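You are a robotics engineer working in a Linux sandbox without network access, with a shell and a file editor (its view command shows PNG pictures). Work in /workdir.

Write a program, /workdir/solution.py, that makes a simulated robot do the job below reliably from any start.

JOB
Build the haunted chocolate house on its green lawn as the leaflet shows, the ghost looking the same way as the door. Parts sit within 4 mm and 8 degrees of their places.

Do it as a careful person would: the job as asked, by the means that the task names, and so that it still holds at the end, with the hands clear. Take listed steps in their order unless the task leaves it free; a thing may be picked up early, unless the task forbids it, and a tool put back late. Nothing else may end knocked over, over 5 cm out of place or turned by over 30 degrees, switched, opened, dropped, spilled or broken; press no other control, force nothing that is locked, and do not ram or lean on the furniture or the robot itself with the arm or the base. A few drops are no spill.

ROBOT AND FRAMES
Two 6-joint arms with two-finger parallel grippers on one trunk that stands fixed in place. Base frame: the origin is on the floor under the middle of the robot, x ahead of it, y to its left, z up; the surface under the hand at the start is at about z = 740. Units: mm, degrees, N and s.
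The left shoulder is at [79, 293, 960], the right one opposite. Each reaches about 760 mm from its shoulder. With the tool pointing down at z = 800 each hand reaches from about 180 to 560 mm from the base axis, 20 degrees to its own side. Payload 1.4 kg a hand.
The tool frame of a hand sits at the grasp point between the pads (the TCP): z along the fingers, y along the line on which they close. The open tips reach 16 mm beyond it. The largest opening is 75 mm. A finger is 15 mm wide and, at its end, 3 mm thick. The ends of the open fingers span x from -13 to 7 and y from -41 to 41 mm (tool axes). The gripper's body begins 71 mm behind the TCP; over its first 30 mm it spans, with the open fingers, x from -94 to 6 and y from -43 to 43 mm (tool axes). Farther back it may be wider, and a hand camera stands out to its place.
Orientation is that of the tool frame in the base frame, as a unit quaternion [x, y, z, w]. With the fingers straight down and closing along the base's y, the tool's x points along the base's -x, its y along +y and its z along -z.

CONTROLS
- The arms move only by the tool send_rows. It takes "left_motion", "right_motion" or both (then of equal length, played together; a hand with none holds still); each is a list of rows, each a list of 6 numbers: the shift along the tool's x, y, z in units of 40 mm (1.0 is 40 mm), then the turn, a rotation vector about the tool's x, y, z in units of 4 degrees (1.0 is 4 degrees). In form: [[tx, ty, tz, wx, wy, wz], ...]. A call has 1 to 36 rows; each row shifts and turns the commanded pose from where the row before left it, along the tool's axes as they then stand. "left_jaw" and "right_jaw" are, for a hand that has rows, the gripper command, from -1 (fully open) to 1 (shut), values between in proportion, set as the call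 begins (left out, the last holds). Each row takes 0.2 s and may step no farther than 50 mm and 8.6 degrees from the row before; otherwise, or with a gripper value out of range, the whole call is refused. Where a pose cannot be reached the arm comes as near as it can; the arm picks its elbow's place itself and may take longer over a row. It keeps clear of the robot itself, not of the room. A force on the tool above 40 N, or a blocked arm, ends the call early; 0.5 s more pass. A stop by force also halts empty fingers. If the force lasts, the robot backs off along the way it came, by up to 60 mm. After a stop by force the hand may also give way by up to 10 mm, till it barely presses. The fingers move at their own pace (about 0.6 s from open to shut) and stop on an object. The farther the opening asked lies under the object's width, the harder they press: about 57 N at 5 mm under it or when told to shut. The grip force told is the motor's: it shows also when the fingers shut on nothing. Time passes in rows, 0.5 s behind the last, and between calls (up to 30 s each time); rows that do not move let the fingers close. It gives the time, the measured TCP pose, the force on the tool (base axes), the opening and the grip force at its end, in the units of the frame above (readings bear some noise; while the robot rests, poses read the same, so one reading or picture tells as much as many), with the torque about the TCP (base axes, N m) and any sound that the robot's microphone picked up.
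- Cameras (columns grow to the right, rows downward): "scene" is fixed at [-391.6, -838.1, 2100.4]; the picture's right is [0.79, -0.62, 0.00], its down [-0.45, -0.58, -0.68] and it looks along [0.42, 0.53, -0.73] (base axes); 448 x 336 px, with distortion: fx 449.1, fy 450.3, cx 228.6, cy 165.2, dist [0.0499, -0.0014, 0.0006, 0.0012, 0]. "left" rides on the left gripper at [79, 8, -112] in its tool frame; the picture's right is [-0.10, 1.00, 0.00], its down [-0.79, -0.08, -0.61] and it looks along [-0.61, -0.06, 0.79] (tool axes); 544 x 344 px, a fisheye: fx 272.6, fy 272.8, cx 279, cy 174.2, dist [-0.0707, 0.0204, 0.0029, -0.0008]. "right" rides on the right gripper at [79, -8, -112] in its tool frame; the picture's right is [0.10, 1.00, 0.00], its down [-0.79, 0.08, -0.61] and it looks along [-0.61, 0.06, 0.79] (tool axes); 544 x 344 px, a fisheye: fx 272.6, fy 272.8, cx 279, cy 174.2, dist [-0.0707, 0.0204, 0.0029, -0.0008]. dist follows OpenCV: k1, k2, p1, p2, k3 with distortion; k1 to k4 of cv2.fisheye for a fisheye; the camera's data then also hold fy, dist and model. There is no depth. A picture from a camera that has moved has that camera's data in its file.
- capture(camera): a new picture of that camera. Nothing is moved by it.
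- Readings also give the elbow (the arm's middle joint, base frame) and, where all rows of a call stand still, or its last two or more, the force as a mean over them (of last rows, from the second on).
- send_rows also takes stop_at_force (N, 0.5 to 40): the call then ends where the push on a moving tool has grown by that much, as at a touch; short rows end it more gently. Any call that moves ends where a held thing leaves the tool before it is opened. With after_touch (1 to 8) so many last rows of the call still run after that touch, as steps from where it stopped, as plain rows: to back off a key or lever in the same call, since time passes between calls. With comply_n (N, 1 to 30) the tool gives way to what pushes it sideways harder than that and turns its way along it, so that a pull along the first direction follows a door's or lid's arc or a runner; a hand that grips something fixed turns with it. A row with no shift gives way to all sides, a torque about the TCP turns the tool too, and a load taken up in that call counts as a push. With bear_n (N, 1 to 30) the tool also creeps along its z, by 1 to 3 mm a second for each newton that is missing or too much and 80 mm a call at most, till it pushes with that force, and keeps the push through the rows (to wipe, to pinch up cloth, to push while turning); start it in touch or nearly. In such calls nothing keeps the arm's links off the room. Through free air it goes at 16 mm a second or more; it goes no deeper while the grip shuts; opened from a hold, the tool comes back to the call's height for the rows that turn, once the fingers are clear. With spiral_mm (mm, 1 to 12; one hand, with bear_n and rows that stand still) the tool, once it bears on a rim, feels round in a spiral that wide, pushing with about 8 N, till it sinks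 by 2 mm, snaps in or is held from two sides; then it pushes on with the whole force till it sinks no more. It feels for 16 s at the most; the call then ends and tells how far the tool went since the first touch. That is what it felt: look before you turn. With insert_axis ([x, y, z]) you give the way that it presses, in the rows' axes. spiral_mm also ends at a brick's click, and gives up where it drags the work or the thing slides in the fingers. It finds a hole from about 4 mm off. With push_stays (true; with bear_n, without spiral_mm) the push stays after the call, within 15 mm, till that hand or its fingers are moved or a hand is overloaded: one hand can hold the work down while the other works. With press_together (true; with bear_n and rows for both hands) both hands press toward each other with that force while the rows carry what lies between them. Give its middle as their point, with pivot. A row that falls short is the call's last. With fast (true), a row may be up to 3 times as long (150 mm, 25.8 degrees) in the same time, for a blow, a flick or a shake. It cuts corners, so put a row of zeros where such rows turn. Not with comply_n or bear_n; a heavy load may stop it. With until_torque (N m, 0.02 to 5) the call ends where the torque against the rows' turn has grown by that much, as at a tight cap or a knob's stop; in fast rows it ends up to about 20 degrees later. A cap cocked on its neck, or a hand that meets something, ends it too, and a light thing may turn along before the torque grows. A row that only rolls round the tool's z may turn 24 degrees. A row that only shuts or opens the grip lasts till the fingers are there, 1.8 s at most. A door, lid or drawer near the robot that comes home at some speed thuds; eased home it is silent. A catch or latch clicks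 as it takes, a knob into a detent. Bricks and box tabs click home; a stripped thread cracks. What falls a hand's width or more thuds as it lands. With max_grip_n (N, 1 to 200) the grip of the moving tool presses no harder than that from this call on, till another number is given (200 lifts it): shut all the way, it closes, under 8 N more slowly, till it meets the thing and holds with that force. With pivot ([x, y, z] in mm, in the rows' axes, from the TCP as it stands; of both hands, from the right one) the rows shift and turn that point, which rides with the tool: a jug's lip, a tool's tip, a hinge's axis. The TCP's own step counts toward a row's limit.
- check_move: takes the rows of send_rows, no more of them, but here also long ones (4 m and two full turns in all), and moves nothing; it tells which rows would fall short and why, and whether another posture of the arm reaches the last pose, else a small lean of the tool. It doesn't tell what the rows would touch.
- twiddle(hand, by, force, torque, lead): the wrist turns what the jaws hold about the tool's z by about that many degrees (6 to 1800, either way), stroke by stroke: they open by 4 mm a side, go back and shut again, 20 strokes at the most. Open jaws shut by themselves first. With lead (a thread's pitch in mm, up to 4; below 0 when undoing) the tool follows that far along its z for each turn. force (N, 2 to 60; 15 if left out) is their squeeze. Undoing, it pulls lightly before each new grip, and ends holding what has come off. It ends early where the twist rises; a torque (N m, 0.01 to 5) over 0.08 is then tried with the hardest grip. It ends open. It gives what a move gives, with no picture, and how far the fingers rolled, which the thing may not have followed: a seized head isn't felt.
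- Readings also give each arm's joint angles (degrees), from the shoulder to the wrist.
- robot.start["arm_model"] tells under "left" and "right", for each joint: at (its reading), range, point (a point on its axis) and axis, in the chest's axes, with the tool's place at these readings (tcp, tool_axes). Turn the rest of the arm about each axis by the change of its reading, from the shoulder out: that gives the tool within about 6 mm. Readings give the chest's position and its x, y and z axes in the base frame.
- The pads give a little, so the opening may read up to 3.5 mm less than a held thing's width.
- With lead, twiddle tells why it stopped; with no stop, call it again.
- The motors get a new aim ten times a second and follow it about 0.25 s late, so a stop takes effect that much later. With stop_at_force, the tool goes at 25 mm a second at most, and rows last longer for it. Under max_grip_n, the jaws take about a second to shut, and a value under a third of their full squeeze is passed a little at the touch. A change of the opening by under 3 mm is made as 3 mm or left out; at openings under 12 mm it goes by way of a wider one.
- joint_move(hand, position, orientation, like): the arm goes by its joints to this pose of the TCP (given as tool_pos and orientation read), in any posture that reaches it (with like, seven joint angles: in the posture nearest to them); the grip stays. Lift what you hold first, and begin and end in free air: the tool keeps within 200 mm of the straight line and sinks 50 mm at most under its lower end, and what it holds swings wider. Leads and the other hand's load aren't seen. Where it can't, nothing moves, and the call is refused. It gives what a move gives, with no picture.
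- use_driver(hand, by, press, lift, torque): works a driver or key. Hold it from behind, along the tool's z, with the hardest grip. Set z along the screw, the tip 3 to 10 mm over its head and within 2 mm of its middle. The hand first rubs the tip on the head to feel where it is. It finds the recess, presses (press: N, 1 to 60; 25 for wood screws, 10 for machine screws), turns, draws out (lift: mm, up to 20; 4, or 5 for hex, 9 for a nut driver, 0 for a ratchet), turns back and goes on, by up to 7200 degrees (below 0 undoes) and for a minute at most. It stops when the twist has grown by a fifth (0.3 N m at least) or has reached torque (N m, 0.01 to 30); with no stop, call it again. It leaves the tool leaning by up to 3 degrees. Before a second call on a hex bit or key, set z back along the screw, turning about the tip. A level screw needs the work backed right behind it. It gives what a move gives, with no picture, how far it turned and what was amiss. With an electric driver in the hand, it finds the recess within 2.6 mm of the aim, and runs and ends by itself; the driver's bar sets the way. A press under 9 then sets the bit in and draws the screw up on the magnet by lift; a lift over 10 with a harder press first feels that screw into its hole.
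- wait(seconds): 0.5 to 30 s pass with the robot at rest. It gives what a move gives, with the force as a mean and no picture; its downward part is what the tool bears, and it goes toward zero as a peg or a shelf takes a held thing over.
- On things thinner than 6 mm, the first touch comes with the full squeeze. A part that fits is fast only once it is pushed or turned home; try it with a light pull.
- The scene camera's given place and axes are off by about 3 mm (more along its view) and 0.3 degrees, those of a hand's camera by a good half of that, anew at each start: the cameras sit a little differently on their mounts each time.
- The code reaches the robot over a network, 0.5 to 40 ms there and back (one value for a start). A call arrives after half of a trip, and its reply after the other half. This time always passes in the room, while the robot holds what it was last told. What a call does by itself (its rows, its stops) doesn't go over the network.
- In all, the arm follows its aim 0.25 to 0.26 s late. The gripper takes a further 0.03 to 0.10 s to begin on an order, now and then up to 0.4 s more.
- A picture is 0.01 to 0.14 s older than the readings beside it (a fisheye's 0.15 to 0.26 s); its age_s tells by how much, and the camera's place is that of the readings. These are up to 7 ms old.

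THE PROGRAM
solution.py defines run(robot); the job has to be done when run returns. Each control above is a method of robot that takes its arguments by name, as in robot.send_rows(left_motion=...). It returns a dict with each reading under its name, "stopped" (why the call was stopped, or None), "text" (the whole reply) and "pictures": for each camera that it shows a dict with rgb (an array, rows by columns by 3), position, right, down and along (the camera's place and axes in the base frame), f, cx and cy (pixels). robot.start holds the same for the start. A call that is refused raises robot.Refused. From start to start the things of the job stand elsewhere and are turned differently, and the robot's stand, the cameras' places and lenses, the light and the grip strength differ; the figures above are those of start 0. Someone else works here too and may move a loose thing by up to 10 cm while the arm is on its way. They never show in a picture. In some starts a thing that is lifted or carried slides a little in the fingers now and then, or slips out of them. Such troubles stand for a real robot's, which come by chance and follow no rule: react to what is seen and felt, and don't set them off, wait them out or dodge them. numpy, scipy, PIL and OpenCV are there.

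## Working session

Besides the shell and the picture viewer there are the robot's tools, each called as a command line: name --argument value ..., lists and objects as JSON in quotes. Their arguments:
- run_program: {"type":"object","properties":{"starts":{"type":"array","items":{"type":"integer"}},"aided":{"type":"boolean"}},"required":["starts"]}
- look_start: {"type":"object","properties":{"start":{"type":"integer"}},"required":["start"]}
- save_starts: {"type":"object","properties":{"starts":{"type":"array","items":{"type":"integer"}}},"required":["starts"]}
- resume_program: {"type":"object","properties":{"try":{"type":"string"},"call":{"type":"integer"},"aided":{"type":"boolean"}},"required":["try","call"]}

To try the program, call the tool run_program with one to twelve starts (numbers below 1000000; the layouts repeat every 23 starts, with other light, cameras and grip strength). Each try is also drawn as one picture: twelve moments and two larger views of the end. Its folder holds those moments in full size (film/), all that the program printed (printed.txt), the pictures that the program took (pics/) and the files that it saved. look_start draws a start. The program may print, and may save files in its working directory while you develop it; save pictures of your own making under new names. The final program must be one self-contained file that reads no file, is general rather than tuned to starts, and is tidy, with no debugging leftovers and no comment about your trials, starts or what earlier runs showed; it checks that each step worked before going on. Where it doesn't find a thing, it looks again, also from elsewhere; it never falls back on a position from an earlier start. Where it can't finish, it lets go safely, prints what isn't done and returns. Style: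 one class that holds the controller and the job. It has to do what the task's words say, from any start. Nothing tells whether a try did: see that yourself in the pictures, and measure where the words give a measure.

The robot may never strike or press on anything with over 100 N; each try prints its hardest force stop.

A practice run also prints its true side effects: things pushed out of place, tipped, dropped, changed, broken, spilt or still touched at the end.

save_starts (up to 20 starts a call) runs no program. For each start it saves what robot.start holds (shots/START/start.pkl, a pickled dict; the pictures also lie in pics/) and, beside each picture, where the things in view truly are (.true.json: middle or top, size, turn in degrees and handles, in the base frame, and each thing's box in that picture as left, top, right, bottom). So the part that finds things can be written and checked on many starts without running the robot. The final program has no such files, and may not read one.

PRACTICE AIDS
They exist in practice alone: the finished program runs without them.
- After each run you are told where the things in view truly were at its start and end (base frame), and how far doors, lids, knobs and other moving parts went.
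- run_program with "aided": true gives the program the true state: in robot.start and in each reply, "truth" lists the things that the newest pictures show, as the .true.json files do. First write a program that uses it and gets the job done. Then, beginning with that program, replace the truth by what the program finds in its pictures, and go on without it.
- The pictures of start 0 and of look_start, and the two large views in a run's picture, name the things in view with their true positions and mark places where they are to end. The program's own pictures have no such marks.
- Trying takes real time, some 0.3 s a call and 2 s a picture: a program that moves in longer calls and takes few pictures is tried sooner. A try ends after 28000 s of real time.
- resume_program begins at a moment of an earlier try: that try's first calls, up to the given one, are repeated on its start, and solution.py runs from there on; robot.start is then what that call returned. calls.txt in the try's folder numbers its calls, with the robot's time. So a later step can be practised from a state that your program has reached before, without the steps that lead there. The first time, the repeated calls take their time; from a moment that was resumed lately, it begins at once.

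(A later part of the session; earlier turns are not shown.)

```bash
cd /workdir && export OMP_NUM_THREADS=1 OPENBLAS_NUM_THREADS=1; cat >> a.py <<'E'
la=b.lawn;carried=b.bulk(la,la.pose)
for arm in b.arms.values():
  for g in la.grasps:
    r=hand_room(la.pose@g.pose,g.width+5,carried);m=joint_room(b.joints_for(arm,la.pose@g.pose))
    if r>2 and m>0: print(arm.hand,g.point,g.pose[:2,0].round(),lean(g),'%.1f room %.0f m %.0f'%(g.cost,r,m),why(b,arm,la,la.pose,g,False))
for g in part.grasps:
    for arm in b.arms.values():
        w=why(b,arm,part,goals[0],g,True)
        if w[0]=='ok': print(arm.hand,lean(g),between(la.pose,goals[0]@g.pose)[:2,0].round(1),w)
E
python3 a.py 21 2>&1 | uniq -c | cut -c1-520
```

```text
      1 Trouble: moved
      5 Trouble: no hand can bring the pumpkin to its place
      1 Not done: pumpkin, ghost
      1 21 sim 477 s, 175 calls, 133 pics, cpu 46 DRAG lawn[-40.   0.  -0.] lawn:l-32/17 c7.1 DRAG block[-60.  40.  70.] DRAG block[ 60. -40. -60.] roof:r-64/24 c9.6 towe:l-24/24 c8.9 MOVED tower[-25. -44.] towe:l-24/24 c8.9 spir:l-48/24 c9.8 tomb:l+16/24 c7.9 tomb:l+0/24 c7.4 takes 14 | tom>tom5
      1 pumpkin [ 700. -259.  740.    0.    0.  -53.] lawn [508.8 174.  740.    0.    0.   -3.9] edge 334
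      1 left {'reach': 456} {'room': 146, 'reach': 304, 'ok': 3, 'dip': 3}
      1 right {'room': 15, 'reach': 430, 'ok': 11} {'room': 29, 'reach': 425, 'dip': 2}
      1 left (88, -72.7, 16) [-1.  0.] -32 1.6 room 2 m 43 ('ok', np.float64(41.20257959925256))
      1 left (88, -72.7, 16) [-1.  0.] -24 1.3 room 9 m 21 ('ok', np.float64(17.281912786651105))
      1 left 24 [0.6 0.6] ('ok', np.float64(11.262699734004244))
      1 left 32 [0.6 0.6] ('ok', np.float64(12.407520113472486))
      1 left 8 [0.5 0.9] ('ok', np.float64(20.14403281648103))
```

```bash
cd /workdir && export OMP_NUM_THREADS=1 OPENBLAS_NUM_THREADS=1; python3 - <<'E'
s=open('a.py').read().split("la=b.lawn;")[0]
s+='''
thing=part
stands, costs = b.stands(thing), [grasp.cost for grasp in thing.grasps]
resting = b.strain(thing, stands)
parts=[(resting + b.strain(thing, [pose], extra)).min(1) for pose, extra in ((b.place(thing), costs), (goals[0], b.grasp_costs(thing, goals[0])))]
ranks=sum(parts)
for k in np.argsort(ranks)[:5]:
    stand=stands[k];on=b.plan(thing,[stand],goals,6);f=b.plan(thing,[b.place(thing)],b.alike(thing,stand))
    print(stand[:2,3],parts[0][k],parts[1][k],on and on.cost,f and f.cost)
tray=b.lawn
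poses = turn(Z, MOVES[..., 2]) @ shift(*-tray.pose[:3, 3]) @ tray.pose
poses[..., :3, 3] = tray.pose[:3, 3] + MOVES * [1, 1, 0]
here = tuple(np.argwhere(~MOVES.any(-1))[0])
room = b.table_room(tray, poses.reshape(-1, 4, 4)).reshape(poses.shape[:3])
free = room > min(9, room[here] - 1);print(room[here],free.sum())
carried = b.bulk(tray, tray.pose)
extras = [0 if grasp.cost < 1.7 and hand_room(tray.pose @ grasp.pose, grasp.width + 5, carried) > 4 else np.inf for grasp in tray.grasps]
print([(g.point,lean(g)) for g,e in zip(tray.grasps,extras) if e==0])
print(b.strain(tray,tray.pose[None],extras).min())
'''
open('a.py','w').write(s)
E
python3 a.py 21 2>&1 | tail -8 | cut -c1-720
```

```text
[ 600. -240.] 2.6086223006663136 5.402579848160605 None 8.090000364607679
[ 560. -120.] 2.605058669816452 5.406446939872862 None 8.088242230139862
[ 600. -360.] 2.6084701073734844 5.403561917529603 None 8.089925364269403
[560. -80.] 2.6102265013431487 5.403387410004064 None 8.090790448999902
[ 600. -400.] 2.611437369892607 5.403082157190135 None 8.091386257242425
22.701544 2048
[((88, -72.7, 16), -24), ((88, -72.7, 16), -16), ((88, -72.7, 16), -8), ((88, -72.7, 16), 0), ((88, -72.7, 16), -32), ((88, -72.7, 16), -24), ((88, -72.7, 16), -16), ((112.7, -48, 16), -32)]
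0.8905285710827
```

```bash
cd /workdir && export OMP_NUM_THREADS=1 OPENBLAS_NUM_THREADS=1; cat >> a.py <<'E'
free[free] = b.strain(tray, poses[free], extras).min(1) < 8
free[here]=True
regions, _ = ndimage.label(free, np.ones((3, 3, 3)))
print(free.sum(),(regions==regions[here]).sum(),MOVES[regions==regions[here]].min(0),MOVES[regions==regions[here]].max(0))
ends = (regions == regions[here]) & ~(MOVES % (40, 40, 20)).any(-1)
e=b.effort(poses[ends],b.block.pose[None])[:,0];print(ends.sum(),np.c_[MOVES[ends],e][np.argsort(e)[:8]],b.effort(tray.pose[None],b.block.pose[None]))
b.drag=lambda t,p:print(len(p),as_step(p[-1]))
b.shift_lawn(HOPELESS)
E
python3 a.py 21 2>&1 | tail -11 | cut -c1-720; grep -n "def ease" -A12 src/p4.py
```

```text
[ 600. -240.] 2.6086223006663136 5.402579848160605 None 8.090000364607679
[ 560. -120.] 2.605058669816452 5.406446939872862 None 8.088242230139862
[ 600. -360.] 2.6084701073734844 5.403561917529603 None 8.089925364269403
[560. -80.] 2.6102265013431487 5.403387410004064 None 8.090790448999902
[ 600. -400.] 2.611437369892607 5.403082157190135 None 8.091386257242425
22.701544 2048
[((88, -72.7, 16), -24), ((88, -72.7, 16), -16), ((88, -72.7, 16), -8), ((88, -72.7, 16), 0), ((88, -72.7, 16), -32), ((88, -72.7, 16), -24), ((88, -72.7, 16), -16), ((112.7, -48, 16), -32)]
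0.8905285710827
1366 12 [-20 -20 -10] [ 0 20 20]
1 [[ 0.  0.  0. 12.]] [[12.]]
1 [508.8 174.  740.    0.    0.   -3.9]
512:    def ease(self, part, cost):
513-        """Moves the block, the lawn or a part itself so that its step costs less. Returns whether it did."""
514-        if part.kind in LOOSE:
515-            eased = self.hand_on(part, cost - HANDING_ON)
516-        else:
517-            eased = (part.parent is self.block and self.draw_block_near() or self.shift_lawn()
518-                     or self.hand_on(part, cost - 2 * HANDING_ON))
519-        return eased or cost == np.inf and self.shift_lawn(HOPELESS)
520-
521-    def pass_on(self, arm):
522-        """Goes on with a part that a hand still holds. One that the other hand keeps missing is laid back."""
523-        part = arm.held
524-        if part.misses >= 2 and part.origin:
```

```bash
cd /workdir && export OMP_NUM_THREADS=1 OPENBLAS_NUM_THREADS=1; python3 - <<'E'
from ed import F
p1,p2,p3,p4=(F(f'p{k}') for k in (1,2,3,4))
p3.sub("""        ends = (regions == regions[here]) & ~(MOVES % (40, 40, 20) if tray is self.lawn else 0 * MOVES).any(-1)
""","""        ends = (regions == regions[here]) & (SPARSE_MOVES | (tray is self.block))
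""")
p2.sub("MOVE_COST = length(","SPARSE_MOVES = ~(MOVES % (40, 40, 20)).any(-1) | (np.abs(MOVES) <= (20, 20, 10)).all(-1)\nMOVE_COST = length(")
p4.cut("        ranks = sum((resting + self.strain(thing, [pose], extra)).min(1)","            onward = self.plan(thing, [stand], goals, 6)","""        there = (resting + self.strain(thing, [self.place(thing)], costs)).min(1)
        ranks = there + (resting + self.strain(thing, goals[:1], self.grasp_costs(thing, goals[0]))).reshape(len(stands), 2, -1).min(2).T
        for _, stand in sorted(((rank[k], k) for rank in ranks for k in np.argsort(rank)[:6] if rank[k] < HOPELESS)):
            stand = stands[stand]
""")
p4.sub("""        for _, stand in sorted(((rank[k], k) for rank in ranks for k in np.argsort(rank)[:6] if rank[k] < HOPELESS)):
            stand = stands[stand]
""","""        best = sorted((rank[k], k) for rank in ranks for k in np.argsort(rank)[:6] if rank[k] < HOPELESS)
        for stand in stands[[k for _, k in best]]:
""")
E
NOISE=200 python3 pt.py 21 | cut -c1-600;  NOISE=300 python3 pt.py 21 | cut -c1-600; NOISE=300 python3 pt.py 11 16 | cut -c1-600
```

```text
Trouble: moved
21 sim 614 s, 229 calls, 172 pics, cpu 32 DRAG lawn[-40.   0.  -0.] lawn:l-32/17 c7.1 DRAG block[-60.  40.  70.] DRAG block[ 60. -40. -60.] roof:r-64/24 c9.6 towe:l-24/24 c8.9 MOVED tower[-25. -44.] towe:l-24/24 c8.9 spir:l-48/24 c9.8 tomb:l+16/24 c7.9 tomb:l+0/24 c7.4 pump:l+24/24 c10.0 ghos:l-40/24 c9.7 takes 18 | tom>tom5 pum>doo2 pum>tom3 pum>roo3
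Trouble: moved
21 sim 611 s, 232 calls, 173 pics, cpu 34 DRAG lawn[-40.   0.  -0.] lawn:l-32/17 c7.0 MOVED block[75. 43.] side:l+32/16 c9.1 DRAG block[-140.  -20.   80.] DRAG block[ 80.  20. -70.] DRAG block[ 60.   0. -10.] roof:r-56/24 c9.1 spir:l-48/24 c9.8 DRAG lawn[ 80.   0. -40.] lawn:l-24/5 c9.3 tomb:l-56/24 c9.2 tomb:l+0/24 c8.0 pump:r-48/24 c13.8 ghos:l-48/24 c8.9 takes 19 | law>roo-12 law>doo-4 tom>tom5 pum>roo1
11 sim 523 s, 193 calls, 151 pics, cpu 21 DRAG lawn[-80. -40. 160.] lawn:l+0/17 c6.4 DRAG block[-80.   0.  10.] moon:l-72/24 c11.1 DRAG block[ 80.   0. -10.] roof:r-56/24 c10.2 spir:r-32/24 c10.1 tomb:l-56/24 c9.0 tomb:l+0/24 c8.6 pump:r+24/24 c8.7 takes 14 |
16 sim 611 s, 228 calls, 169 pics, cpu 21 DRAG lawn[-40.  40.  60.] lawn:r-8/17 c6.6 DRAG block[-120.   80.  -50.] DRAG block[ 80. -80.  50.] DRAG block[40.  0.  0.] roof:r-40/24 c9.5 spir:r+8/24 c9.4 tomb:l-56/24 c9.5 tomb:l+8/24 c8.3 pump:r+8/24 c9.0 ghos:r-56/24 c10.4 takes 17 | gho>pum4
```

```bash
cd /workdir && export OMP_NUM_THREADS=1 OPENBLAS_NUM_THREADS=1; python3 - <<'E'
from ed import F
F('p2').sub("cost=cost + (lean / 35) ** 2 + 9 * (kind in TRAYS and lean > 0), failures=0,\n                                 pinch=False, sink=0))","cost=cost + (lean / 35) ** 2 + (lean / 62) ** 8 + 9 * (kind in TRAYS and lean > 0),\n                                 failures=0, pinch=False, sink=0))")
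E
ls runs/027_start44/ | grep rescue; grep -E "RESCUE|SHOVE|seek fallen|Trouble|TAKE" runs/027_start44/log.txt | sed -n '8,40p' | cut -c1-260; python3 rs.py $(ls runs/027_start44/ | grep rescue | sed 's/ck\([0-9]*\)_.*/027_start44:\1/')
```

```text
ck491_rescue.pkl
ck511_rescue.pkl
ck543_rescue.pkl
ck573_rescue.pkl
[259 354.6] TAKE roof right lean -56 [ 0.  0. 81.] w 19 gap 43.0    cost 9.0
[298 408.0] TAKE tower right lean -72 [  0.   0. 100.] w 40 gap 64.0    cost 12.5
[491 639.0] seek fallen tower 0.67 0.61 0.59 0.58 0.49 0.48 0.47 0.46 | 0.61 0.56 0.63 0.59 0.65 0.59 0.64 0.61 0.70 0.71 0.64 0.63 0.28 0.14 0.36 0.48 0.42 0.44 0.43 0.45 0.38 0.43 0.48 (array([592.9, 151.9, 774.7]), 'tilt 89') 3.1s [([590.0, 148.0, 776.0], 9
[491 639.0] RESCUE tower None 0.2s
[491 639.0] SHOVE tower left [-28.   48.5   0. ] [617.1  87.4 777.3 -35.2 131.2  14.6]
[511 685.0] seek fallen tower 0.17 0.17 0.16 0.16 0.16 0.12 0.11 0.11 | 0.68 0.15 0.52 0.10 (array([577.3, 197.3, 776.1]), 'tilt 90') 2.2s [([577.0, 196.0, 776.0], 90)]
[511 685.0] RESCUE tower None 0.1s
[511 685.0] SHOVE tower left [ -0. -72.   0.] [577.3 287.3 776.5 115.2 115.2 -22.4]
[543 740.0] seek fallen tower 57.12 0.70 0.66 0.66 0.63 0.60 0.58 0.47 | 0.50 0.45 0.30 0.78 0.57 0.24 0.50 (array([579.8, 140.1, 775.5]), 'tilt 90') 2.7s [([578.0, 139.0, 776.0], 90)]
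[543 740.0] RESCUE tower None 0.1s
[543 740.0] SHOVE tower left [-20.8 -12.    0. ] [633.  183.9 775.3  69.2 119.8 -28.7]
[573 798.1] seek fallen tower 0.67 0.66 0.54 0.52 0.51 0.48 0.46 0.40 | 0.60 0.72 0.50 0.38 0.28 0.36 0.36 0.35 (array([569.5, 128.3, 776. ]), 'tilt 90') 3.0s [([569.0, 127.0, 776.0], 90)]
[573 798.1] RESCUE tower None 0.1s
[573 798.1] SHOVE tower right [-16.  -27.7   0. ] [569.8 128.9 775.3 -69.2 119.8  28.7]
Trouble: the fingers met the tower
[593 823.0] TAKE roof left lean 8 [ 0.  0. 81.] w 19 gap 43.0    cost 6.7
Trouble: the arm is held back
Trouble: a pose is out of reach
[594 825.6] TAKE roof left lean 8 [ 0.  0. 81.] w 19 gap 43.0    cost 6.7
Trouble: SVD did not converge
Trouble: SVD did not converge
Trouble: SVD did not converge
Trouble: a pose is out of reach
Trouble: SVD did not converge
Trouble: SVD did not converge
Trouble: SVD did not converge
Trouble: SVD did not converge
Trouble: SVD did not converge
Trouble: SVD did not converge
Trouble: SVD did not converge
Trouble: a pose is out of reach
Trouble: SVD did not converge
Trouble: SVD did not converge
   shove ('left', array([-28. ,  48.5,   0. ]), array([617.1,  87.4, 777.3]), array([ 0.6,  0.4, -0.7]), array([ 0.,  0., 65.])) 1.3s
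027_start44:491 tower [592.9 151.9 774.7] [ 0.  0. -1.] [0. 1. 0.] low 754.1 71 ['left', 15, 'room 0.0', 0, 'right', 0, 'room -9.0', 0] [(-2, 'lawn'), (29, 'door gable'), (29, 'side wall')] None 0.1s
   shove ('left', array([ -0., -72.,   0.]), array([577.3, 287.3, 776.5]), array([-0. , -0.4, -0.9]), array([-12.7,   0. ,  63.7])) 0.2s
027_start44:511 tower [577.3 197.3 776.1] [-1.   0.2  0. ] [-0.2 -1.   0. ] low 756.0 73 ['left', 16, 'room 0.0', 0, 'right', 0, 'room -9.0', 0] [(0, 'lawn'), (4, 'door gable'), (6, 'side wall')] None 0.1s
   shove ('left', array([-20.8, -12. ,   0. ]), array([633. , 183.9, 775.3]), array([ 0.4, -0.6, -0.7]), array([12.7,  0. , 63.7])) 0.2s
027_start44:543 tower [579.8 140.1 775.5] [ 0.2 -0.1 -1. ] [-0.3 -1.  -0. ] low 755.6 74 ['left', 16, 'room 0.0', 0, 'right', 0, 'room -9.0', 0] [(0, 'lawn'), (16, 'door gable'), (18, 'roof')] None 0.1s
   shove ('right', array([-16. , -27.7,   0. ]), array([569.8, 128.9, 775.3]), array([ 0.4,  0.6, -0.7]), array([ -0. , -12.7,  63.7])) 0.1s
027_start44:573 tower [569.5 128.3 776. ] [ 0.3 -0.   1. ] [-0.2 -1.   0. ] low 755.9 74 ['left', 16, 'room 0.0', 0, 'right', 2, 'room 0.0', 0] [(0, 'lawn'), (10, 'door gable'), (11, 'side wall')] None 0.1s
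```

```bash
cd /workdir && ls && wc -l src/*.py && cat build.sh && ls runs | tail -15
```

```text
a.py
asp.py
asp2.py
base.py
build.sh
cal.pkl
cal1.py
cal2.py
cal3.py
cam.py
cam2.py
carve.py
col.py
col2.py
colours.pkl
colplot.py
cv.py
cw19.pkl
dl.sh
dp.py
dz.py
dz2.py
e1.py
e2.py
e3.py
e4.py
e5.py
ed.py
ev.sh
evo.py
face.py
fake.py
fb.py
fb.sh
fc.py
fs.py
geofit.py
geofit2.py
gf1.py
gf2.py
gf3.py
ghosts.pkl
ih.py
ii.py
in2.py
inn.py
ins.py
is.py
kin.py
lawnfit.pkl
lg.sh
lk.py
log.pkl
mk.sh
mo.py
montage.py
mv.py
mvd.py
obs.pkl
old
pics
pt.py
pt2.py
pt3.py
pt4.py
pt5.py
pt6.py
pt7.py
ptall.sh
pts.sh
reach.py
res.sh
rp.py
rs.py
rt.py
runs
shots
slip.py
solution.py
src
st.py
st1.py
start0
sup.py
sv.py
t1.py
t10.py
t11.py
t12.py
t2.py
t3.py
t4.py
t5.py
t6.py
t7.py
t8.py
t9.py
top.py
tr.py
truth.py
tt.py
v
vt.py
wb.py
why.py
x1.py
x2.py
x3.py
xdrop.py
zo.py
   231 src/dev.py
   494 src/p1.py
   693 src/p2.py
   535 src/p3.py
   624 src/p4.py
  2577 total
#!/bin/bash
# ./build.sh [dev]
cd /workdir; cat src/p1.py src/p2.py src/p3.py src/p4.py > solution.py
if [ -n "$1" ]; then cat src/dev.py >> solution.py; fi
if [ -n "$2" ]; then cat $2 >> solution.py; fi
026_start7
026_start8
026_start9
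027_start35
027_start36
027_start37
027_start38
027_start39
027_start40
027_start41
027_start43
027_start44
027_start45
027_start46
027_start88
```

```bash
cd /workdir && cat src/p4.py
```

```text
    # ------------------------------------------------------------ looking about

    def viewpoints(self, arm, spot, distance):
        """Postures that show a spot in the open part of an arm's picture, each with its cost, heading and lean."""
        headings, leans = (grid.ravel() for grid in np.meshgrid(np.arange(0, 360, 15.0), np.arange(-30, 46, 7.5)))
        sight = apply(arm.mount, distance * unit(np.array([0, -0.27, 1])))[0]
        joints = self.joints_for(arm, shift(*spot) @ turn(Z, headings) @ turn(Y, -leans) @ DOWN @ shift(*-sight))
        room = joint_room(joints)
        costs = 10 / room.clip(1) + length(joints - arm.joints) / 200
        return tuple(values[room > 4] for values in (joints, costs, headings, leans))

    def look_at(self, spot, distance, heading=None, lean=0.0):
        """Takes a picture of a spot, if possible looking towards this heading. Returns None if no hand gets there."""
        options = []
        for arm in self.arms.values():
            joints, costs, headings, leans = self.viewpoints(arm, spot, distance)
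            costs += np.abs(leans - lean) / 20 + 0.6 * arm.parked + 9 * bool(arm.held)
            if heading is not None:
                costs += np.abs((headings - heading + 180) % 360 - 180) / 30
            options += zip(costs, itertools.repeat(arm), joints)
        obstacles = self.obstacles()
        clear = ((arm, joints) for _, arm, joints in sorted(options, key=lambda option: option[0])
                 if self.clearance(arm, joints[None], OPEN, obstacles, self.load(arm))[0] > 26)
        for arm, joints in itertools.islice(clear, 0, 15, 7):
            if self.attempt(self.travel, arm, joints, None if arm.held else OPEN):
                return self.look(arm)
        return None

    def watch(self, arm, goal, ways):
        """Has the free arm watch from the side while this one brings its thing to a goal and leaves by these ways."""
        watcher, thing = self.arms[OTHER[arm.hand]], arm.held
        tool, spot = goal @ np.linalg.inv(thing.pose), apply(goal, thing.shape.middle)[0]
        there, *leaving = (self.body(arm, self.joints_for(arm, shift(*way) @ tool)) for way in (np.zeros(3), *ways))
        joints, costs, _, leans = map(np.concatenate, zip(*(self.viewpoints(watcher, spot, distance)
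                                                            for distance in (220, 280, 350, 440))))
        eyes = (self.tool_at(watcher, joints) @ watcher.mount)[:, :3, 3]
        marks = apply(goal, thing.shape.corners[(thing.shape.corners @ BEARINGS.T).argmax(0)])
        sights = marks + (eyes[:, None] - marks) * np.linspace(0.03, 0.75, 25)[:, None, None, None]
        worth = (distances(self.obstacles() + there, sights) > 0).all(0).mean(1)
        worth *= 0.25 + np.abs(unit(eyes - spot) @ tool[:3, 1])
        costs += np.abs(leans - 25) / 40 - 4 * np.log(worth / length(eyes - spot) + 1e-6)
        working = grown(sum(leaving, there), ARMS_APART)
        obstacles = self.obstacles() + working + self.other_arm(watcher)
        clear = (posture for posture in joints[np.argsort(costs)]
                 if self.clearance(watcher, posture[None], OPEN, obstacles)[0] > 20)
        for posture in itertools.islice(clear, 5):
            if self.route(watcher, self.posture(watcher), posture, working)[0] >= 0:
                if self.attempt(self.travel, watcher, posture, OPEN, False):
                    self.watcher, thing.doubt = watcher, 1.0
                    return
        self.park(watcher)

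    def survey(self):
        """Looks over the whole table, from other sides too while a thing is missing."""
        views = [self.make_view(arm, self.robot.start['pictures'][arm.hand]) for arm in self.arms.values()]
        for view in views:
            self.calibrate(view)
        wanted = [self.lawn, self.block, *(thing for thing in self.things if thing.kind in LOOSE)]
        for swing in (0, 50, -50):
            for x, y, heading in SURVEY:
                views.append(self.look_at((x, y, TABLE), 350, heading + swing, 15 * (x > 500)))
            views = [view for view in views if view]
            for thing in wanted:
                if thing.pose is None:
                    self.seek(thing, views)
            if all(thing.pose is not None for thing in wanted):
                break
        memory = self.remember()
        self.seek(self.leaflet, views)
        pose = self.leaflet.pose
        self.restore(memory)
        self.leaflet.pose = pose
        self.find_edge(views)

    @staticmethod
    def astray(thing):
        """Whether a thing has fallen, or the fingers keep missing it."""
        return thing.dropped is not None or thing.misses >= 2

    def find(self, thing):
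        """Looks for a thing that is not where it was: first near its last place, then all over the table."""
        last = thing.dropped if thing.dropped is not None else self.place(thing)[:2, 3] if self.known(thing) else None
        spots = [] if last is None else [(*last, heading) for heading in (0, 80, -80)]
        standing = thing.kind in TRAYS or thing.kind in LOOSE and not self.astray(thing)
        views, studied, former = [], [], (thing.parent, thing.pose)
        for x, y, heading in spots + [(x, y, heading + swing) for swing in (25, -25) for x, y, heading in SURVEY]:
            view = self.look_at((x, y, TABLE), 400 if thing is self.lawn else 330, heading)
            views = views[-2:] + [view] if view else views
            if view and (self.stays(view, thing) or standing and self.seek(thing, views)
                         or len(views) == 3 and thing.kind not in TRAYS and self.study(thing, views, studied)):
                thing.dropped, thing.missed, thing.misses = None, False, 0
                return True
        self.reset(thing, *former, spread(1, 1, 0.5, 0.5, 0.5, 1))
        thing.missed, thing.misses = False, 0
        return False

    def stays(self, view, thing):
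        """Whether a view shows a part in the slot or hole where it was last known to be."""
        if thing.parent is None or thing.misses >= 2:
            return False
        self.track(view, thing)
        return thing.support >= 0.65 and thing.shown >= 12

    def study(self, part, views, studied):
        """Looks closely at a spot where these views show a part's colours, unless it has been studied already.

        Returns whether the part was found there.
        """
        part.parent = part.pose = None
        score, pose = self.lies_shown(part, [self.clues(view) for view in views])[0]
        self.take_readings(self.reply)
        spot = apply(pose, part.shape.middle)[0]
        if score < 0.12 or any(length(spot - other) < 30 for other in studied):
            return False
        studied.append(spot)
        close = [self.look_at(spot, 170 + 1.2 * part.shape.radius, heading, 8) for heading in (-110, 0, 110)]
        close = [view for view in close if view]
        if not self.seek_fallen(part, (views + close)[-3:]):
            return False
        if self.upright(part) and part.pose[2, 3] < TABLE + 3:
            self.suppose(part, on_table(part.pose), 1.5)
        return True

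    def inspect(self, parts, view=None):
        """Measures how parts stand on the lawn, from other sides too till each has shown well and in its place.

        A part that no picture shows where it should is looked for on the table.
        """
        absences = {part.number: 0 for part in parts}
        for heading in (None, 55, -55, 0):
            if not view:
                spot = np.mean([apply(self.place(part), part.shape.middle)[0] for part in parts], 0)
                view = self.look_at(spot, 300, heading, 20)
            for part in parts if view and not self.lawn.missed else ():
                self.track(view, part)
                if part.shown >= 20:
                    absences[part.number] += 1 if part.support < 0.4 else -9
                    parts = [other for other in parts if other is not part or part.support < 0.55 or not self.seated(part)]
            if not parts:
                return
            view = None
        for part in parts:
            if absences[part.number] >= 2:
                self.find(part)

    def find_face(self, ghost):
        """Looks at the ghost from several sides till its face has shown well."""
        for swing in (0, 0, 120, -120, 60, -60, 180):
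            if ghost.face.max() > 1.5:
                return
            pose = self.place(ghost)
            front = pose @ turn(Z, FACINGS[ghost.face.argmax()] if ghost.face.max() > 0.2 else swing)
            self.look_at(pose[:3, 3] + [0, 0, 35], 190, np.degrees(np.arctan2(front[1, 1], front[0, 1])), 22)
            if ghost.missed:
                raise RuntimeError('the ghost is not where it was')

    # ------------------------------------------------------------ handling

    def root(self, thing):
        return thing if thing.parent is None or self.in_hand(thing) else self.root(thing.parent)

    def nudged(self, thing):
        """Allows for a small shift of whatever a thing stands in."""
        if thing is not None:
            self.loosen(self.root(thing), spread(1, 1, 0, 0, 0, 0.5))

    def take(self, plan):
        """Goes to a thing step by step, making sure that it is still there, and grips it."""
        arm, thing, grasp, way, giver = plan.arm, plan.thing, plan.grasp, plan.way, self.holder()
        root, planned = self.root(thing), self.place(thing) @ grasp.pose

        def aim(share):
            tool = self.place(thing) @ grasp.pose
            change = as_step(between(planned, tool))
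            if root.missed or length(change[:3]) > 16 or length(change[3:]) > 8:
                raise RuntimeError(f'the {root.kind} is not where it was')
            return shift(*(share * way)) @ tool @ shift(z=grasp.sink * (share == 0))

        def failure(words):
            self.loosen(root, self.slack(root))
            for other in thing.grasps:
                other.failures += 0.7 * (other.point == grasp.point) + 0.3 * (other is grasp)
            return RuntimeError(f'the fingers {words} the {thing.kind}')

        thing.misses += 1
        self.travel(arm, self.joints_for(arm, aim(1)), plan.gap, alone=not giver)
        self.look(arm)
        above = ((apply(self.place(thing), thing.shape.corners) - planned[:3, 3]) @ unit(way)).max() + 23
        tolerance = 1.2 if grasp.sink else 4, (plan.gap - grasp.width) / 8, 4
        self.lead(arm, lambda: aim(np.clip(above / length(way), 0.1, 0.8)), tolerance)
        lag = self.slide(arm, aim(0), 0.3, pressing=True)
        if length(lag[:3]) > 5 + grasp.sink:
            raise failure('met')
        self.look(arm)
        if length(between(aim(0), self.place(arm.tool))[:3, 3]) > 6 + grasp.sink / 2:
            raise failure('are not at')
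        self.play(arm, [self.posture(arm)], 0.0, pressing=True, max_grip_n=DRAG_GRIP if thing.kind in TRAYS else GRIP)
        self.nudged(None if giver else thing.parent)
        if not -4.5 < arm.gap - grasp.width < 4:
            self.play(arm, [self.posture(arm)], plan.gap, pressing=True)
            raise failure('missed')
        thing.origin, thing.misses = None if giver else (thing.parent, thing.pose), 0
        self.hand_over(thing, arm.tool)
        arm.held, arm.grasp = thing, grasp
        if giver:
            giver.held = None
        loose = np.array([1, 0, 1, grasp.pinch, 1, thing.kind in ROUND or grasp.pinch])
        thing.pose = as_pose(as_step(thing.pose @ grasp.pose) * loose) @ np.linalg.inv(grasp.pose)
        axes = adjoint(np.linalg.inv(thing.pose))
        self.renew(thing, axes * loose @ np.linalg.inv(axes), axes @ spread(0.6, 0.4, 0.6, 0.6, 0.7, 0.6) @ axes.T)

    def shove(self, plan):
        """Pushes a fallen part along with the shut fingertips."""
        arm, part = plan.arm, plan.thing
        pushed = shift(*plan.push) @ self.place(part)
        self.mind_block()
        self.travel(arm, self.joints_for(arm, shift(*plan.way) @ plan.start), 0.0)
        self.look(arm)
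        self.lead(arm, lambda: shift(*0.3 * plan.way) @ plan.start, (2, 2, 1.2))
        part.dropped = apply(pushed, part.shape.middle)[0, :2]
        if length(self.slide(arm, plan.start, 0.3, pressing=True)[:3]) > 6:
            raise RuntimeError(f'the fingers met the {part.kind}')
        self.reset(part, None, pushed, spread(6, 6, 6, 6, 6, 6))
        self.slide(arm, shift(*plan.push) @ plan.start, 0.2, pressing=True)
        self.slide(arm, shift(*-6 * unit(plan.push)) @ self.place(arm.tool), 0.3, pressing=True)
        self.leave(arm)

    def pass_over(self, giver):
        """Offers the held part to the other hand, which takes it by a proper grasp. Returns False if they can't meet."""
        thing = giver.held
        self.leave(giver)
        self.loosen(thing, self.slack(thing))
        self.look(giver)
        plan = self.meeting(giver, thing, self.present_grasp(giver))
        if not plan:
            return False
        self.travel(giver, plan.posture)
        self.loosen(thing, self.slack(thing))
        self.look(giver)
        plan.way = (self.place(thing) @ plan.grasp.pose)[:3, :3] @ WITHDRAWAL[-1, :3, 3]
        try:
            self.take(plan)
        except RuntimeError:
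            plan.grasp.failures += 1
            self.withdraw(plan.arm)
            raise
        self.play(giver, [self.posture(giver)], min(giver.grasp.width + 12, OPEN), pressing=True)
        self.withdraw(giver)
        self.loosen(thing, self.slack(thing) / 4)
        self.look(giver)
        self.park(giver)
        return True

    def withdraw(self, arm):
        """Draws an empty hand straight back if it is near the other one."""
        near = length(self.place(arm.tool)[:3, 3] - self.place(self.arms[OTHER[arm.hand]].tool)[:3, 3])
        if near < 90:
            self.relax(arm)
            self.slide(arm, self.place(arm.tool) @ shift(z=min(near / 2 - 85, -45)), 0.4)

    @staticmethod
    def present_grasp(arm):
        return Record(pose=np.linalg.inv(arm.held.pose), width=arm.grasp.width, spare=arm.grasp.spare)

    def check_hold(self, arm):
        """Makes sure that what a hand holds is still between its fingers. A plate may fall back into its slot."""
        thing = arm.held
        if thing and arm.gap < arm.grasp.width - min(5.5, 0.7 * arm.grasp.width):
            self.hand_over(thing, None)
            arm.held, thing.missed = None, True
            if thing.kind not in TRAYS:
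                thing.dropped = apply(thing.pose, thing.shape.middle)[0, :2]
                racked = thing.origin and thing.origin[0] is self.block
                self.reset(thing, *(thing.origin if racked else (None, None)), spread(0.5, 0.5, 0.5, 2, 1, 0.5))
            raise RuntimeError(f'the {thing.kind} slipped out')

    def look_holding(self, arm):
        """Looks at the held thing and its surroundings, first from the side if the other arm watches."""
        thing = arm.held
        self.loosen(thing, self.slack(thing) / 400)
< truncated lines 282-329 >
... down, aside, jams = np.array([0, 0, -1, 0, 0, 0]), 0.0, np.zeros(2)
        for _ in range(5):
            rooms = self.dip_room(arm, thing, self.site(base, seat), self.present_grasp(arm))
            if rooms.max() < -1:
                break
            choice = np.argmax(rooms.clip(max=6) + rooms / 100 - jams)
            end = choices[choice]
            self.lead(arm, lambda: ends(end, [(-2.5, aside, 4, lean)])[0], (1.5, 0.8, 1.8), end)
            pose = press([(-2.5, aside + wag, height, lean) for wag, height in DIP_STEPS])
            _, across, height = between(end, pose @ end)[:3, 3] - [0, 0, depth]
            if height < -2:
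                pose = press([(along, aside, -4, lean) for along in (-1, 0.5, 2, 3)]
                             + [(3, aside, -4, tilt) for tilt in np.linspace(lean, 0, 5)[1:]]
                             + [(2, aside, -6, 0), (1, aside, -8, 0)], [0 * down, 3 * down])
                for push in (4, 7, 10):
                    if 0.8 < pose[2, 3] < depth - 3 * (push > 4):
                        pose = press([], WIGGLE + push * down)
                if pose[2, 3] < 2.5 and length(pose[:2, 3]) < 3.5:
                    return
                jams[choice] += 1
            else:
                aside = np.clip(aside - 0.5 * across, -1.5, 1.5)
            self.relax(arm)
            self.slide(arm, shift(z=np.clip(depth + 8 - pose[2, 3], 8, 18)) @ self.place(arm.tool), 0.15)
            self.nudged(base)
            self.look_holding(arm)
        raise RuntimeError(f'the {thing.kind} did not go in')

    def set_down(self, arm, base, seat):
        """Lowers the held thing onto the table or, the roof, onto the gables."""
        for height, tolerance in ((RISE, 4), (4, 0.8 if base else 4)):
            self.lead(arm, lambda: shift(z=height) @ self.site(base, seat), (max(tolerance, 1.5), tolerance, 2.5))
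        self.slide(arm, shift(z=-2) @ self.site(base, seat) @ np.linalg.inv(arm.held.pose), 0.1, pressing=True)

    def let_go(self, arm, base=None, seat=None):
        thing = arm.held
        gap, _ = self.opening(arm, thing, self.place(thing), self.present_grasp(arm))
        self.attempt(self.relax, arm)
        self.attempt(self.play, arm, [self.posture(arm)], gap, True)
        if not arm.held:
            return
        self.hand_over(thing, base)
        arm.held = None
        if thing.kind in FOOT and base:
            turned = as_step(between(seat, thing.pose))[5] * (thing.kind in ROUND)
            self.reset(thing, base, seat @ turn(Z, turned), spread(0.4, 0.4, 0.8, 2, 0.7, 0.5))
        elif base:
            self.reset(thing, base, seat @ shift(y=between(seat, thing.pose)[1, 3]), spread(0.6, 1.5, 0.5, 0.4, 1, 0.4))
        elif self.upright(thing):
            self.suppose(thing, on_table(thing.pose), 3.0)
        else:
            self.loosen(thing, self.slack(thing))
        self.leave(arm)
        if base:
            self.inspect([thing], self.watcher and self.look(self.watcher))
        else:
            self.look(arm)

    # ------------------------------------------------------------ the job

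    @staticmethod
    def alike(thing, pose):
        """All poses in which a thing looks as it does in this one."""
        step = {'door gable': 360, 'ghost': 360}.get(thing.kind, 15 if thing.kind in ROUND else 180)
        return pose @ turn(Z, np.arange(0, 360, step))

    def seats(self, part):
        """All poses on its base in which a part stands right."""
        facing = FACINGS[part.face.argmax()] if part.kind == 'ghost' else 0
        return self.alike(part, shift(*part.spot[:3]) @ turn(Z, part.spot[3] - facing))

    def goals(self, part):
        return self.place(part.base) @ self.seats(part)

    def seated(self, part):
        for seat in self.seats(part) if part.parent is part.base else ():
            miss = between(seat, part.pose)
            turned = as_step(miss)[3:] * [1, 1, part.kind not in ROUND or part.kind == 'ghost']
            if length(apply(miss, part.shape.middle) - part.shape.middle)[0] < 3.2 and length(turned) < 5.5:
                return True
        return False

    def stands(self, thing):
        """Poses on the table with free room for a thing and the fingers."""
        headings = range(0, {'ghost': 360, 'door gable': 360}.get(thing.kind, 1 if thing.kind in ROUND else 180), 30)
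        poses = np.array([shift(x, y, TABLE) @ turn(Z, heading)
                          for x in range(240, 601, 40) for y in range(-400, 481, 40) for heading in headings])
        return poses[self.table_room(thing, poses, (1, 0.7, 0.35)) > 30]

    def hand_on(self, thing, limit=np.inf):
        """Sets a part down on the table where a hand can take it on to its place within a cost. Returns whether it did."""
        goals = self.goals(thing)
        stands, costs = self.stands(thing), [grasp.cost for grasp in thing.grasps]
        resting = self.strain(thing, stands)
        there = (resting + self.strain(thing, [self.place(thing)], costs)).min(1)
        ranks = there + (resting + self.strain(thing, goals[:1], self.grasp_costs(thing, goals[0]))).reshape(len(stands), 2, -1).min(2).T
        best = sorted((rank[k], k) for rank in ranks for k in np.argsort(rank)[:6] if rank[k] < HOPELESS)
        for stand in stands[[k for _, k in best]]:
            onward = self.plan(thing, [stand], goals, 6)
            if onward and onward.cost > limit:
                break
            plan = onward and self.plan(thing, [self.place(thing)], self.alike(thing, stand))
            if plan:
                self.take(plan)
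                self.put(plan.arm, None, self.alike(thing, stand))
                return True
        return False

    def put(self, arm, base, seats):
        """Puts the held thing on one of these seats; failing that upright on the table, or there as it hangs."""
        thing, seat = arm.held, self.carry(arm, base, seats)
        hanging = DOWN @ thing.pose
        low = apply(hanging, thing.shape.corners)[:, 2].min()
        for attitude in np.eye(4), shift(*-apply(hanging, thing.shape.middle)[0, :2], -low) @ hanging:
            if seat is None:
                base, stands = None, self.alike(thing, self.stands(thing)[:, None]).reshape(-1, 4, 4) @ attitude
                rooms = joint_room(self.joints_for(arm, stands @ np.linalg.inv(thing.pose)))
                seat = self.carry(arm, None, stands[np.argsort(-rooms)[:60:2]])
        if seat is not None:
            (self.insert if base and thing.kind in FOOT else self.set_down)(arm, base, seat)
            self.let_go(arm, base, seat)
        elif not self.pass_over(arm):
            raise RuntimeError(f'there is no place for the {thing.kind}')

    def drag(self, tray, path):
        """Slides a tray along as much of a path as one hand can, by the web between two holes. Returns whether it did."""
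        for count in sorted({int(np.ceil(share * len(path))) for share in (1, 0.8, 0.6, 0.45, 0.3)} - {1}, reverse=True):
            plan = self.plan(tray, path[:count - 1], path[count - 1:count], 5)
            if plan:
                arm = plan.arm
                self.take(plan)
                if tray is self.block:
                    self.mind_block()
                tools = path[:count] @ np.linalg.inv(tray.pose)
                tools[:, 2, 3] = self.place(arm.tool)[2, 3] + 1
                postures = np.vstack([self.posture(arm), self.joints_for(arm, tools[1:])])
                try:
                    self.play(arm, self.paced(arm, postures, 0.3), pressing=True)
                finally:
                    if arm.held:
                        self.let_go(arm)
                return True
        tray.attempts += len(path) > 1
        return False

    def shift_lawn(self, staying=-DRAG_COST):
        """Drags the lawn if the steps left are much easier elsewhere. Returns whether it did."""
        blocks = np.array([shift(-pull) @ self.block.pose for pull in (0, 50, 100)])

        def cost_at(lawns):
            apart = [distances([(self.block.shape, block)], apply(lawns, rim(self.lawn.shape) + [0, 0, 9])).min(1) for block in blocks]
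            return (self.effort(lawns, blocks) + [0, DRAG_COST, DRAG_COST + 0.5] + HOPELESS * (np.transpose(apart) < [0, 12, 12])).min(1)

        return self.drag(self.lawn, self.drag_path(self.lawn, cost_at, staying))

    def mind_block(self):
        """Notes where the block stands before the hands first move it."""
        if self.block_home is None:
            self.block_home = self.place(self.block)

    def draw_block_near(self):
        """Drags the block to where the gables are within reach. Returns whether it did."""
        return self.drag(self.block, self.drag_path(self.block, lambda blocks: self.effort([self.lawn.pose], blocks)[0]))

    def put_block_back(self):
        """Drags the block back if it stands far from where it stood. Returns whether it did."""
        def away(poses):
            return length(apply(poses, rim(self.block.shape)) - apply(self.block_home, rim(self.block.shape))).mean(-1)

        return (self.block_home is not None and away(self.block.pose) > 30
                and self.drag(self.block, self.drag_path(self.block, lambda blocks: away(blocks) / 4)))

    def fetch_early(self):
        """Brings a loose part nearer if the house would later bar the way to it. Returns whether it did."""
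        memory, barred = self.remember(), None
        for part in self.parts:
            if part.parent is None and part.pose is not None and not part.attempts:
                barred = barred if self.plan(part, [part.pose], [part.pose], 6) else part
            part.parent, part.pose = part.base, self.seats(part)[0]
        self.restore(memory)
        if barred:
            barred.attempts += 1
        return barred and self.known(barred.base) and self.hand_on(barred)

    def ease(self, part, cost):
        """Moves the block, the lawn or a part itself so that its step costs less. Returns whether it did."""
        if part.kind in LOOSE:
            eased = self.hand_on(part, cost - HANDING_ON)
        else:
            eased = (part.parent is self.block and self.draw_block_near() or self.shift_lawn()
                     or self.hand_on(part, cost - 2 * HANDING_ON))
        return eased or cost == np.inf and self.shift_lawn(HOPELESS)

    def pass_on(self, arm):
        """Goes on with a part that a hand still holds. One that the other hand keeps missing is laid back."""
        part = arm.held
        if part.misses >= 2 and part.origin:
            self.put(arm, None, [self.place(part.origin[0]) @ part.origin[1]])
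        elif not (arm.grasp.pinch and self.pass_over(arm)):
            unsure = part.kind == 'ghost' and part.face.max() < 0.5
            self.put(arm, part.base, [] if unsure else self.seats(part))

    def recover(self, part, plan):
        """Picks up a fallen part, by the given plan if there is no pinch, or else pushes it into the open."""
        plan = self.rescue(part) or plan
        if plan:
            self.take(plan)
            part.face = np.zeros(len(FACINGS))
            return
        plan = self.freeing(part)
        if not plan:
            part.misses += 1
            raise RuntimeError(f'no hand can pick up the {part.kind}')
        self.shove(plan)

    def advance(self, part):
        """Does the next move that brings a part nearer to its place."""
        arm = self.holder()
        for thing in (self.lawn,) if arm else (self.lawn, part if self.astray(part) else self.root(part)):
            if (thing.pose is None or thing.missed or self.astray(thing)) and not self.find(thing):
                part.attempts += 5
                raise RuntimeError(f'the {thing.kind} is not to be seen')
        if arm:
            return self.pass_on(arm)
        for thing in self.things:
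            if thing.parent is None and thing.missed:
                self.find(thing)
        for cover in self.parts:
            if cover.kind == COVERS.get(part.kind) and cover.parent is cover.base and part.parent is part.base:
                return self.hand_on(cover)
        upright, bare = self.upright(part), len(self.family(self.lawn)) == 1
        if upright and bare and (self.shift_lawn() or self.fetch_early()):
            return
        if upright and 'gable' not in part.kind and self.put_block_back():
            return
        if part.kind == 'ghost' and upright:
            self.find_face(part)
        plan = (upright or part.kind != 'ghost') and self.plan(part, [self.place(part)], self.goals(part))
        cost = plan.cost if plan else np.inf
        if not upright and cost > AWKWARD + 4:
            self.recover(part, plan)
        elif not (upright and cost > AWKWARD and self.ease(part, cost)):
            if not plan:
                raise RuntimeError(f'no hand can bring the {part.kind} to its place')
            self.take(plan)
            self.put(plan.arm, part.base, self.seats(part))

    def parts_left(self):
        return [part for part in self.parts if not self.seated(part)]

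    def check_house(self):
        """Measures the finished house anew: every part, and the way that the ghost looks."""
        ghost = next(part for part in self.parts if part.kind == 'ghost')
        for part in self.parts:
            self.loosen(part, self.slack(part) / 25)
        self.inspect(self.parts)
        if ghost.parent is ghost.base:
            ghost.face *= 0.3 / max(ghost.face.max(), 0.3)
            self.find_face(ghost)

    def attempt(self, action, *arguments):
        """Does something that may go wrong; then the hands stop pressing. Returns whether it went well."""
        try:
            action(*arguments)
            return True
        except (RuntimeError, ValueError, self.robot.Refused) as trouble:
            print('Trouble:', trouble)
        for arm in self.arms.values():
            if length(between(arm.command, self.read_tool(arm.hand))[:3, 3]) > 6 and action != self.relax:
                self.attempt(self.relax, arm)
        return False

    def clear_hands(self):
        """Sets down what the hands still hold and takes them out of the way."""
        for arm in self.arms.values():
            if arm.held:
                self.put(arm, None, [])
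        for arm in sorted(self.arms.values(), key=lambda arm: arm is not self.watcher):
            self.park(arm)

    def build(self):
        self.attempt(self.survey)
        for _ in range(3):
            while self.parts_left() and self.parts_left()[0].attempts < ATTEMPTS:
                part = self.parts_left()[0]
                part.attempts += 1
                self.attempt(self.advance, part)
            if self.parts_left() or self.attempt(self.check_house) and not self.parts_left():
                break
        any(self.attempt(self.clear_hands) for _ in range(3))
        if self.parts_left():
            print('Not done:', ', '.join(part.kind for part in self.parts_left()))


def run(robot):
    Builder(robot).build()
```

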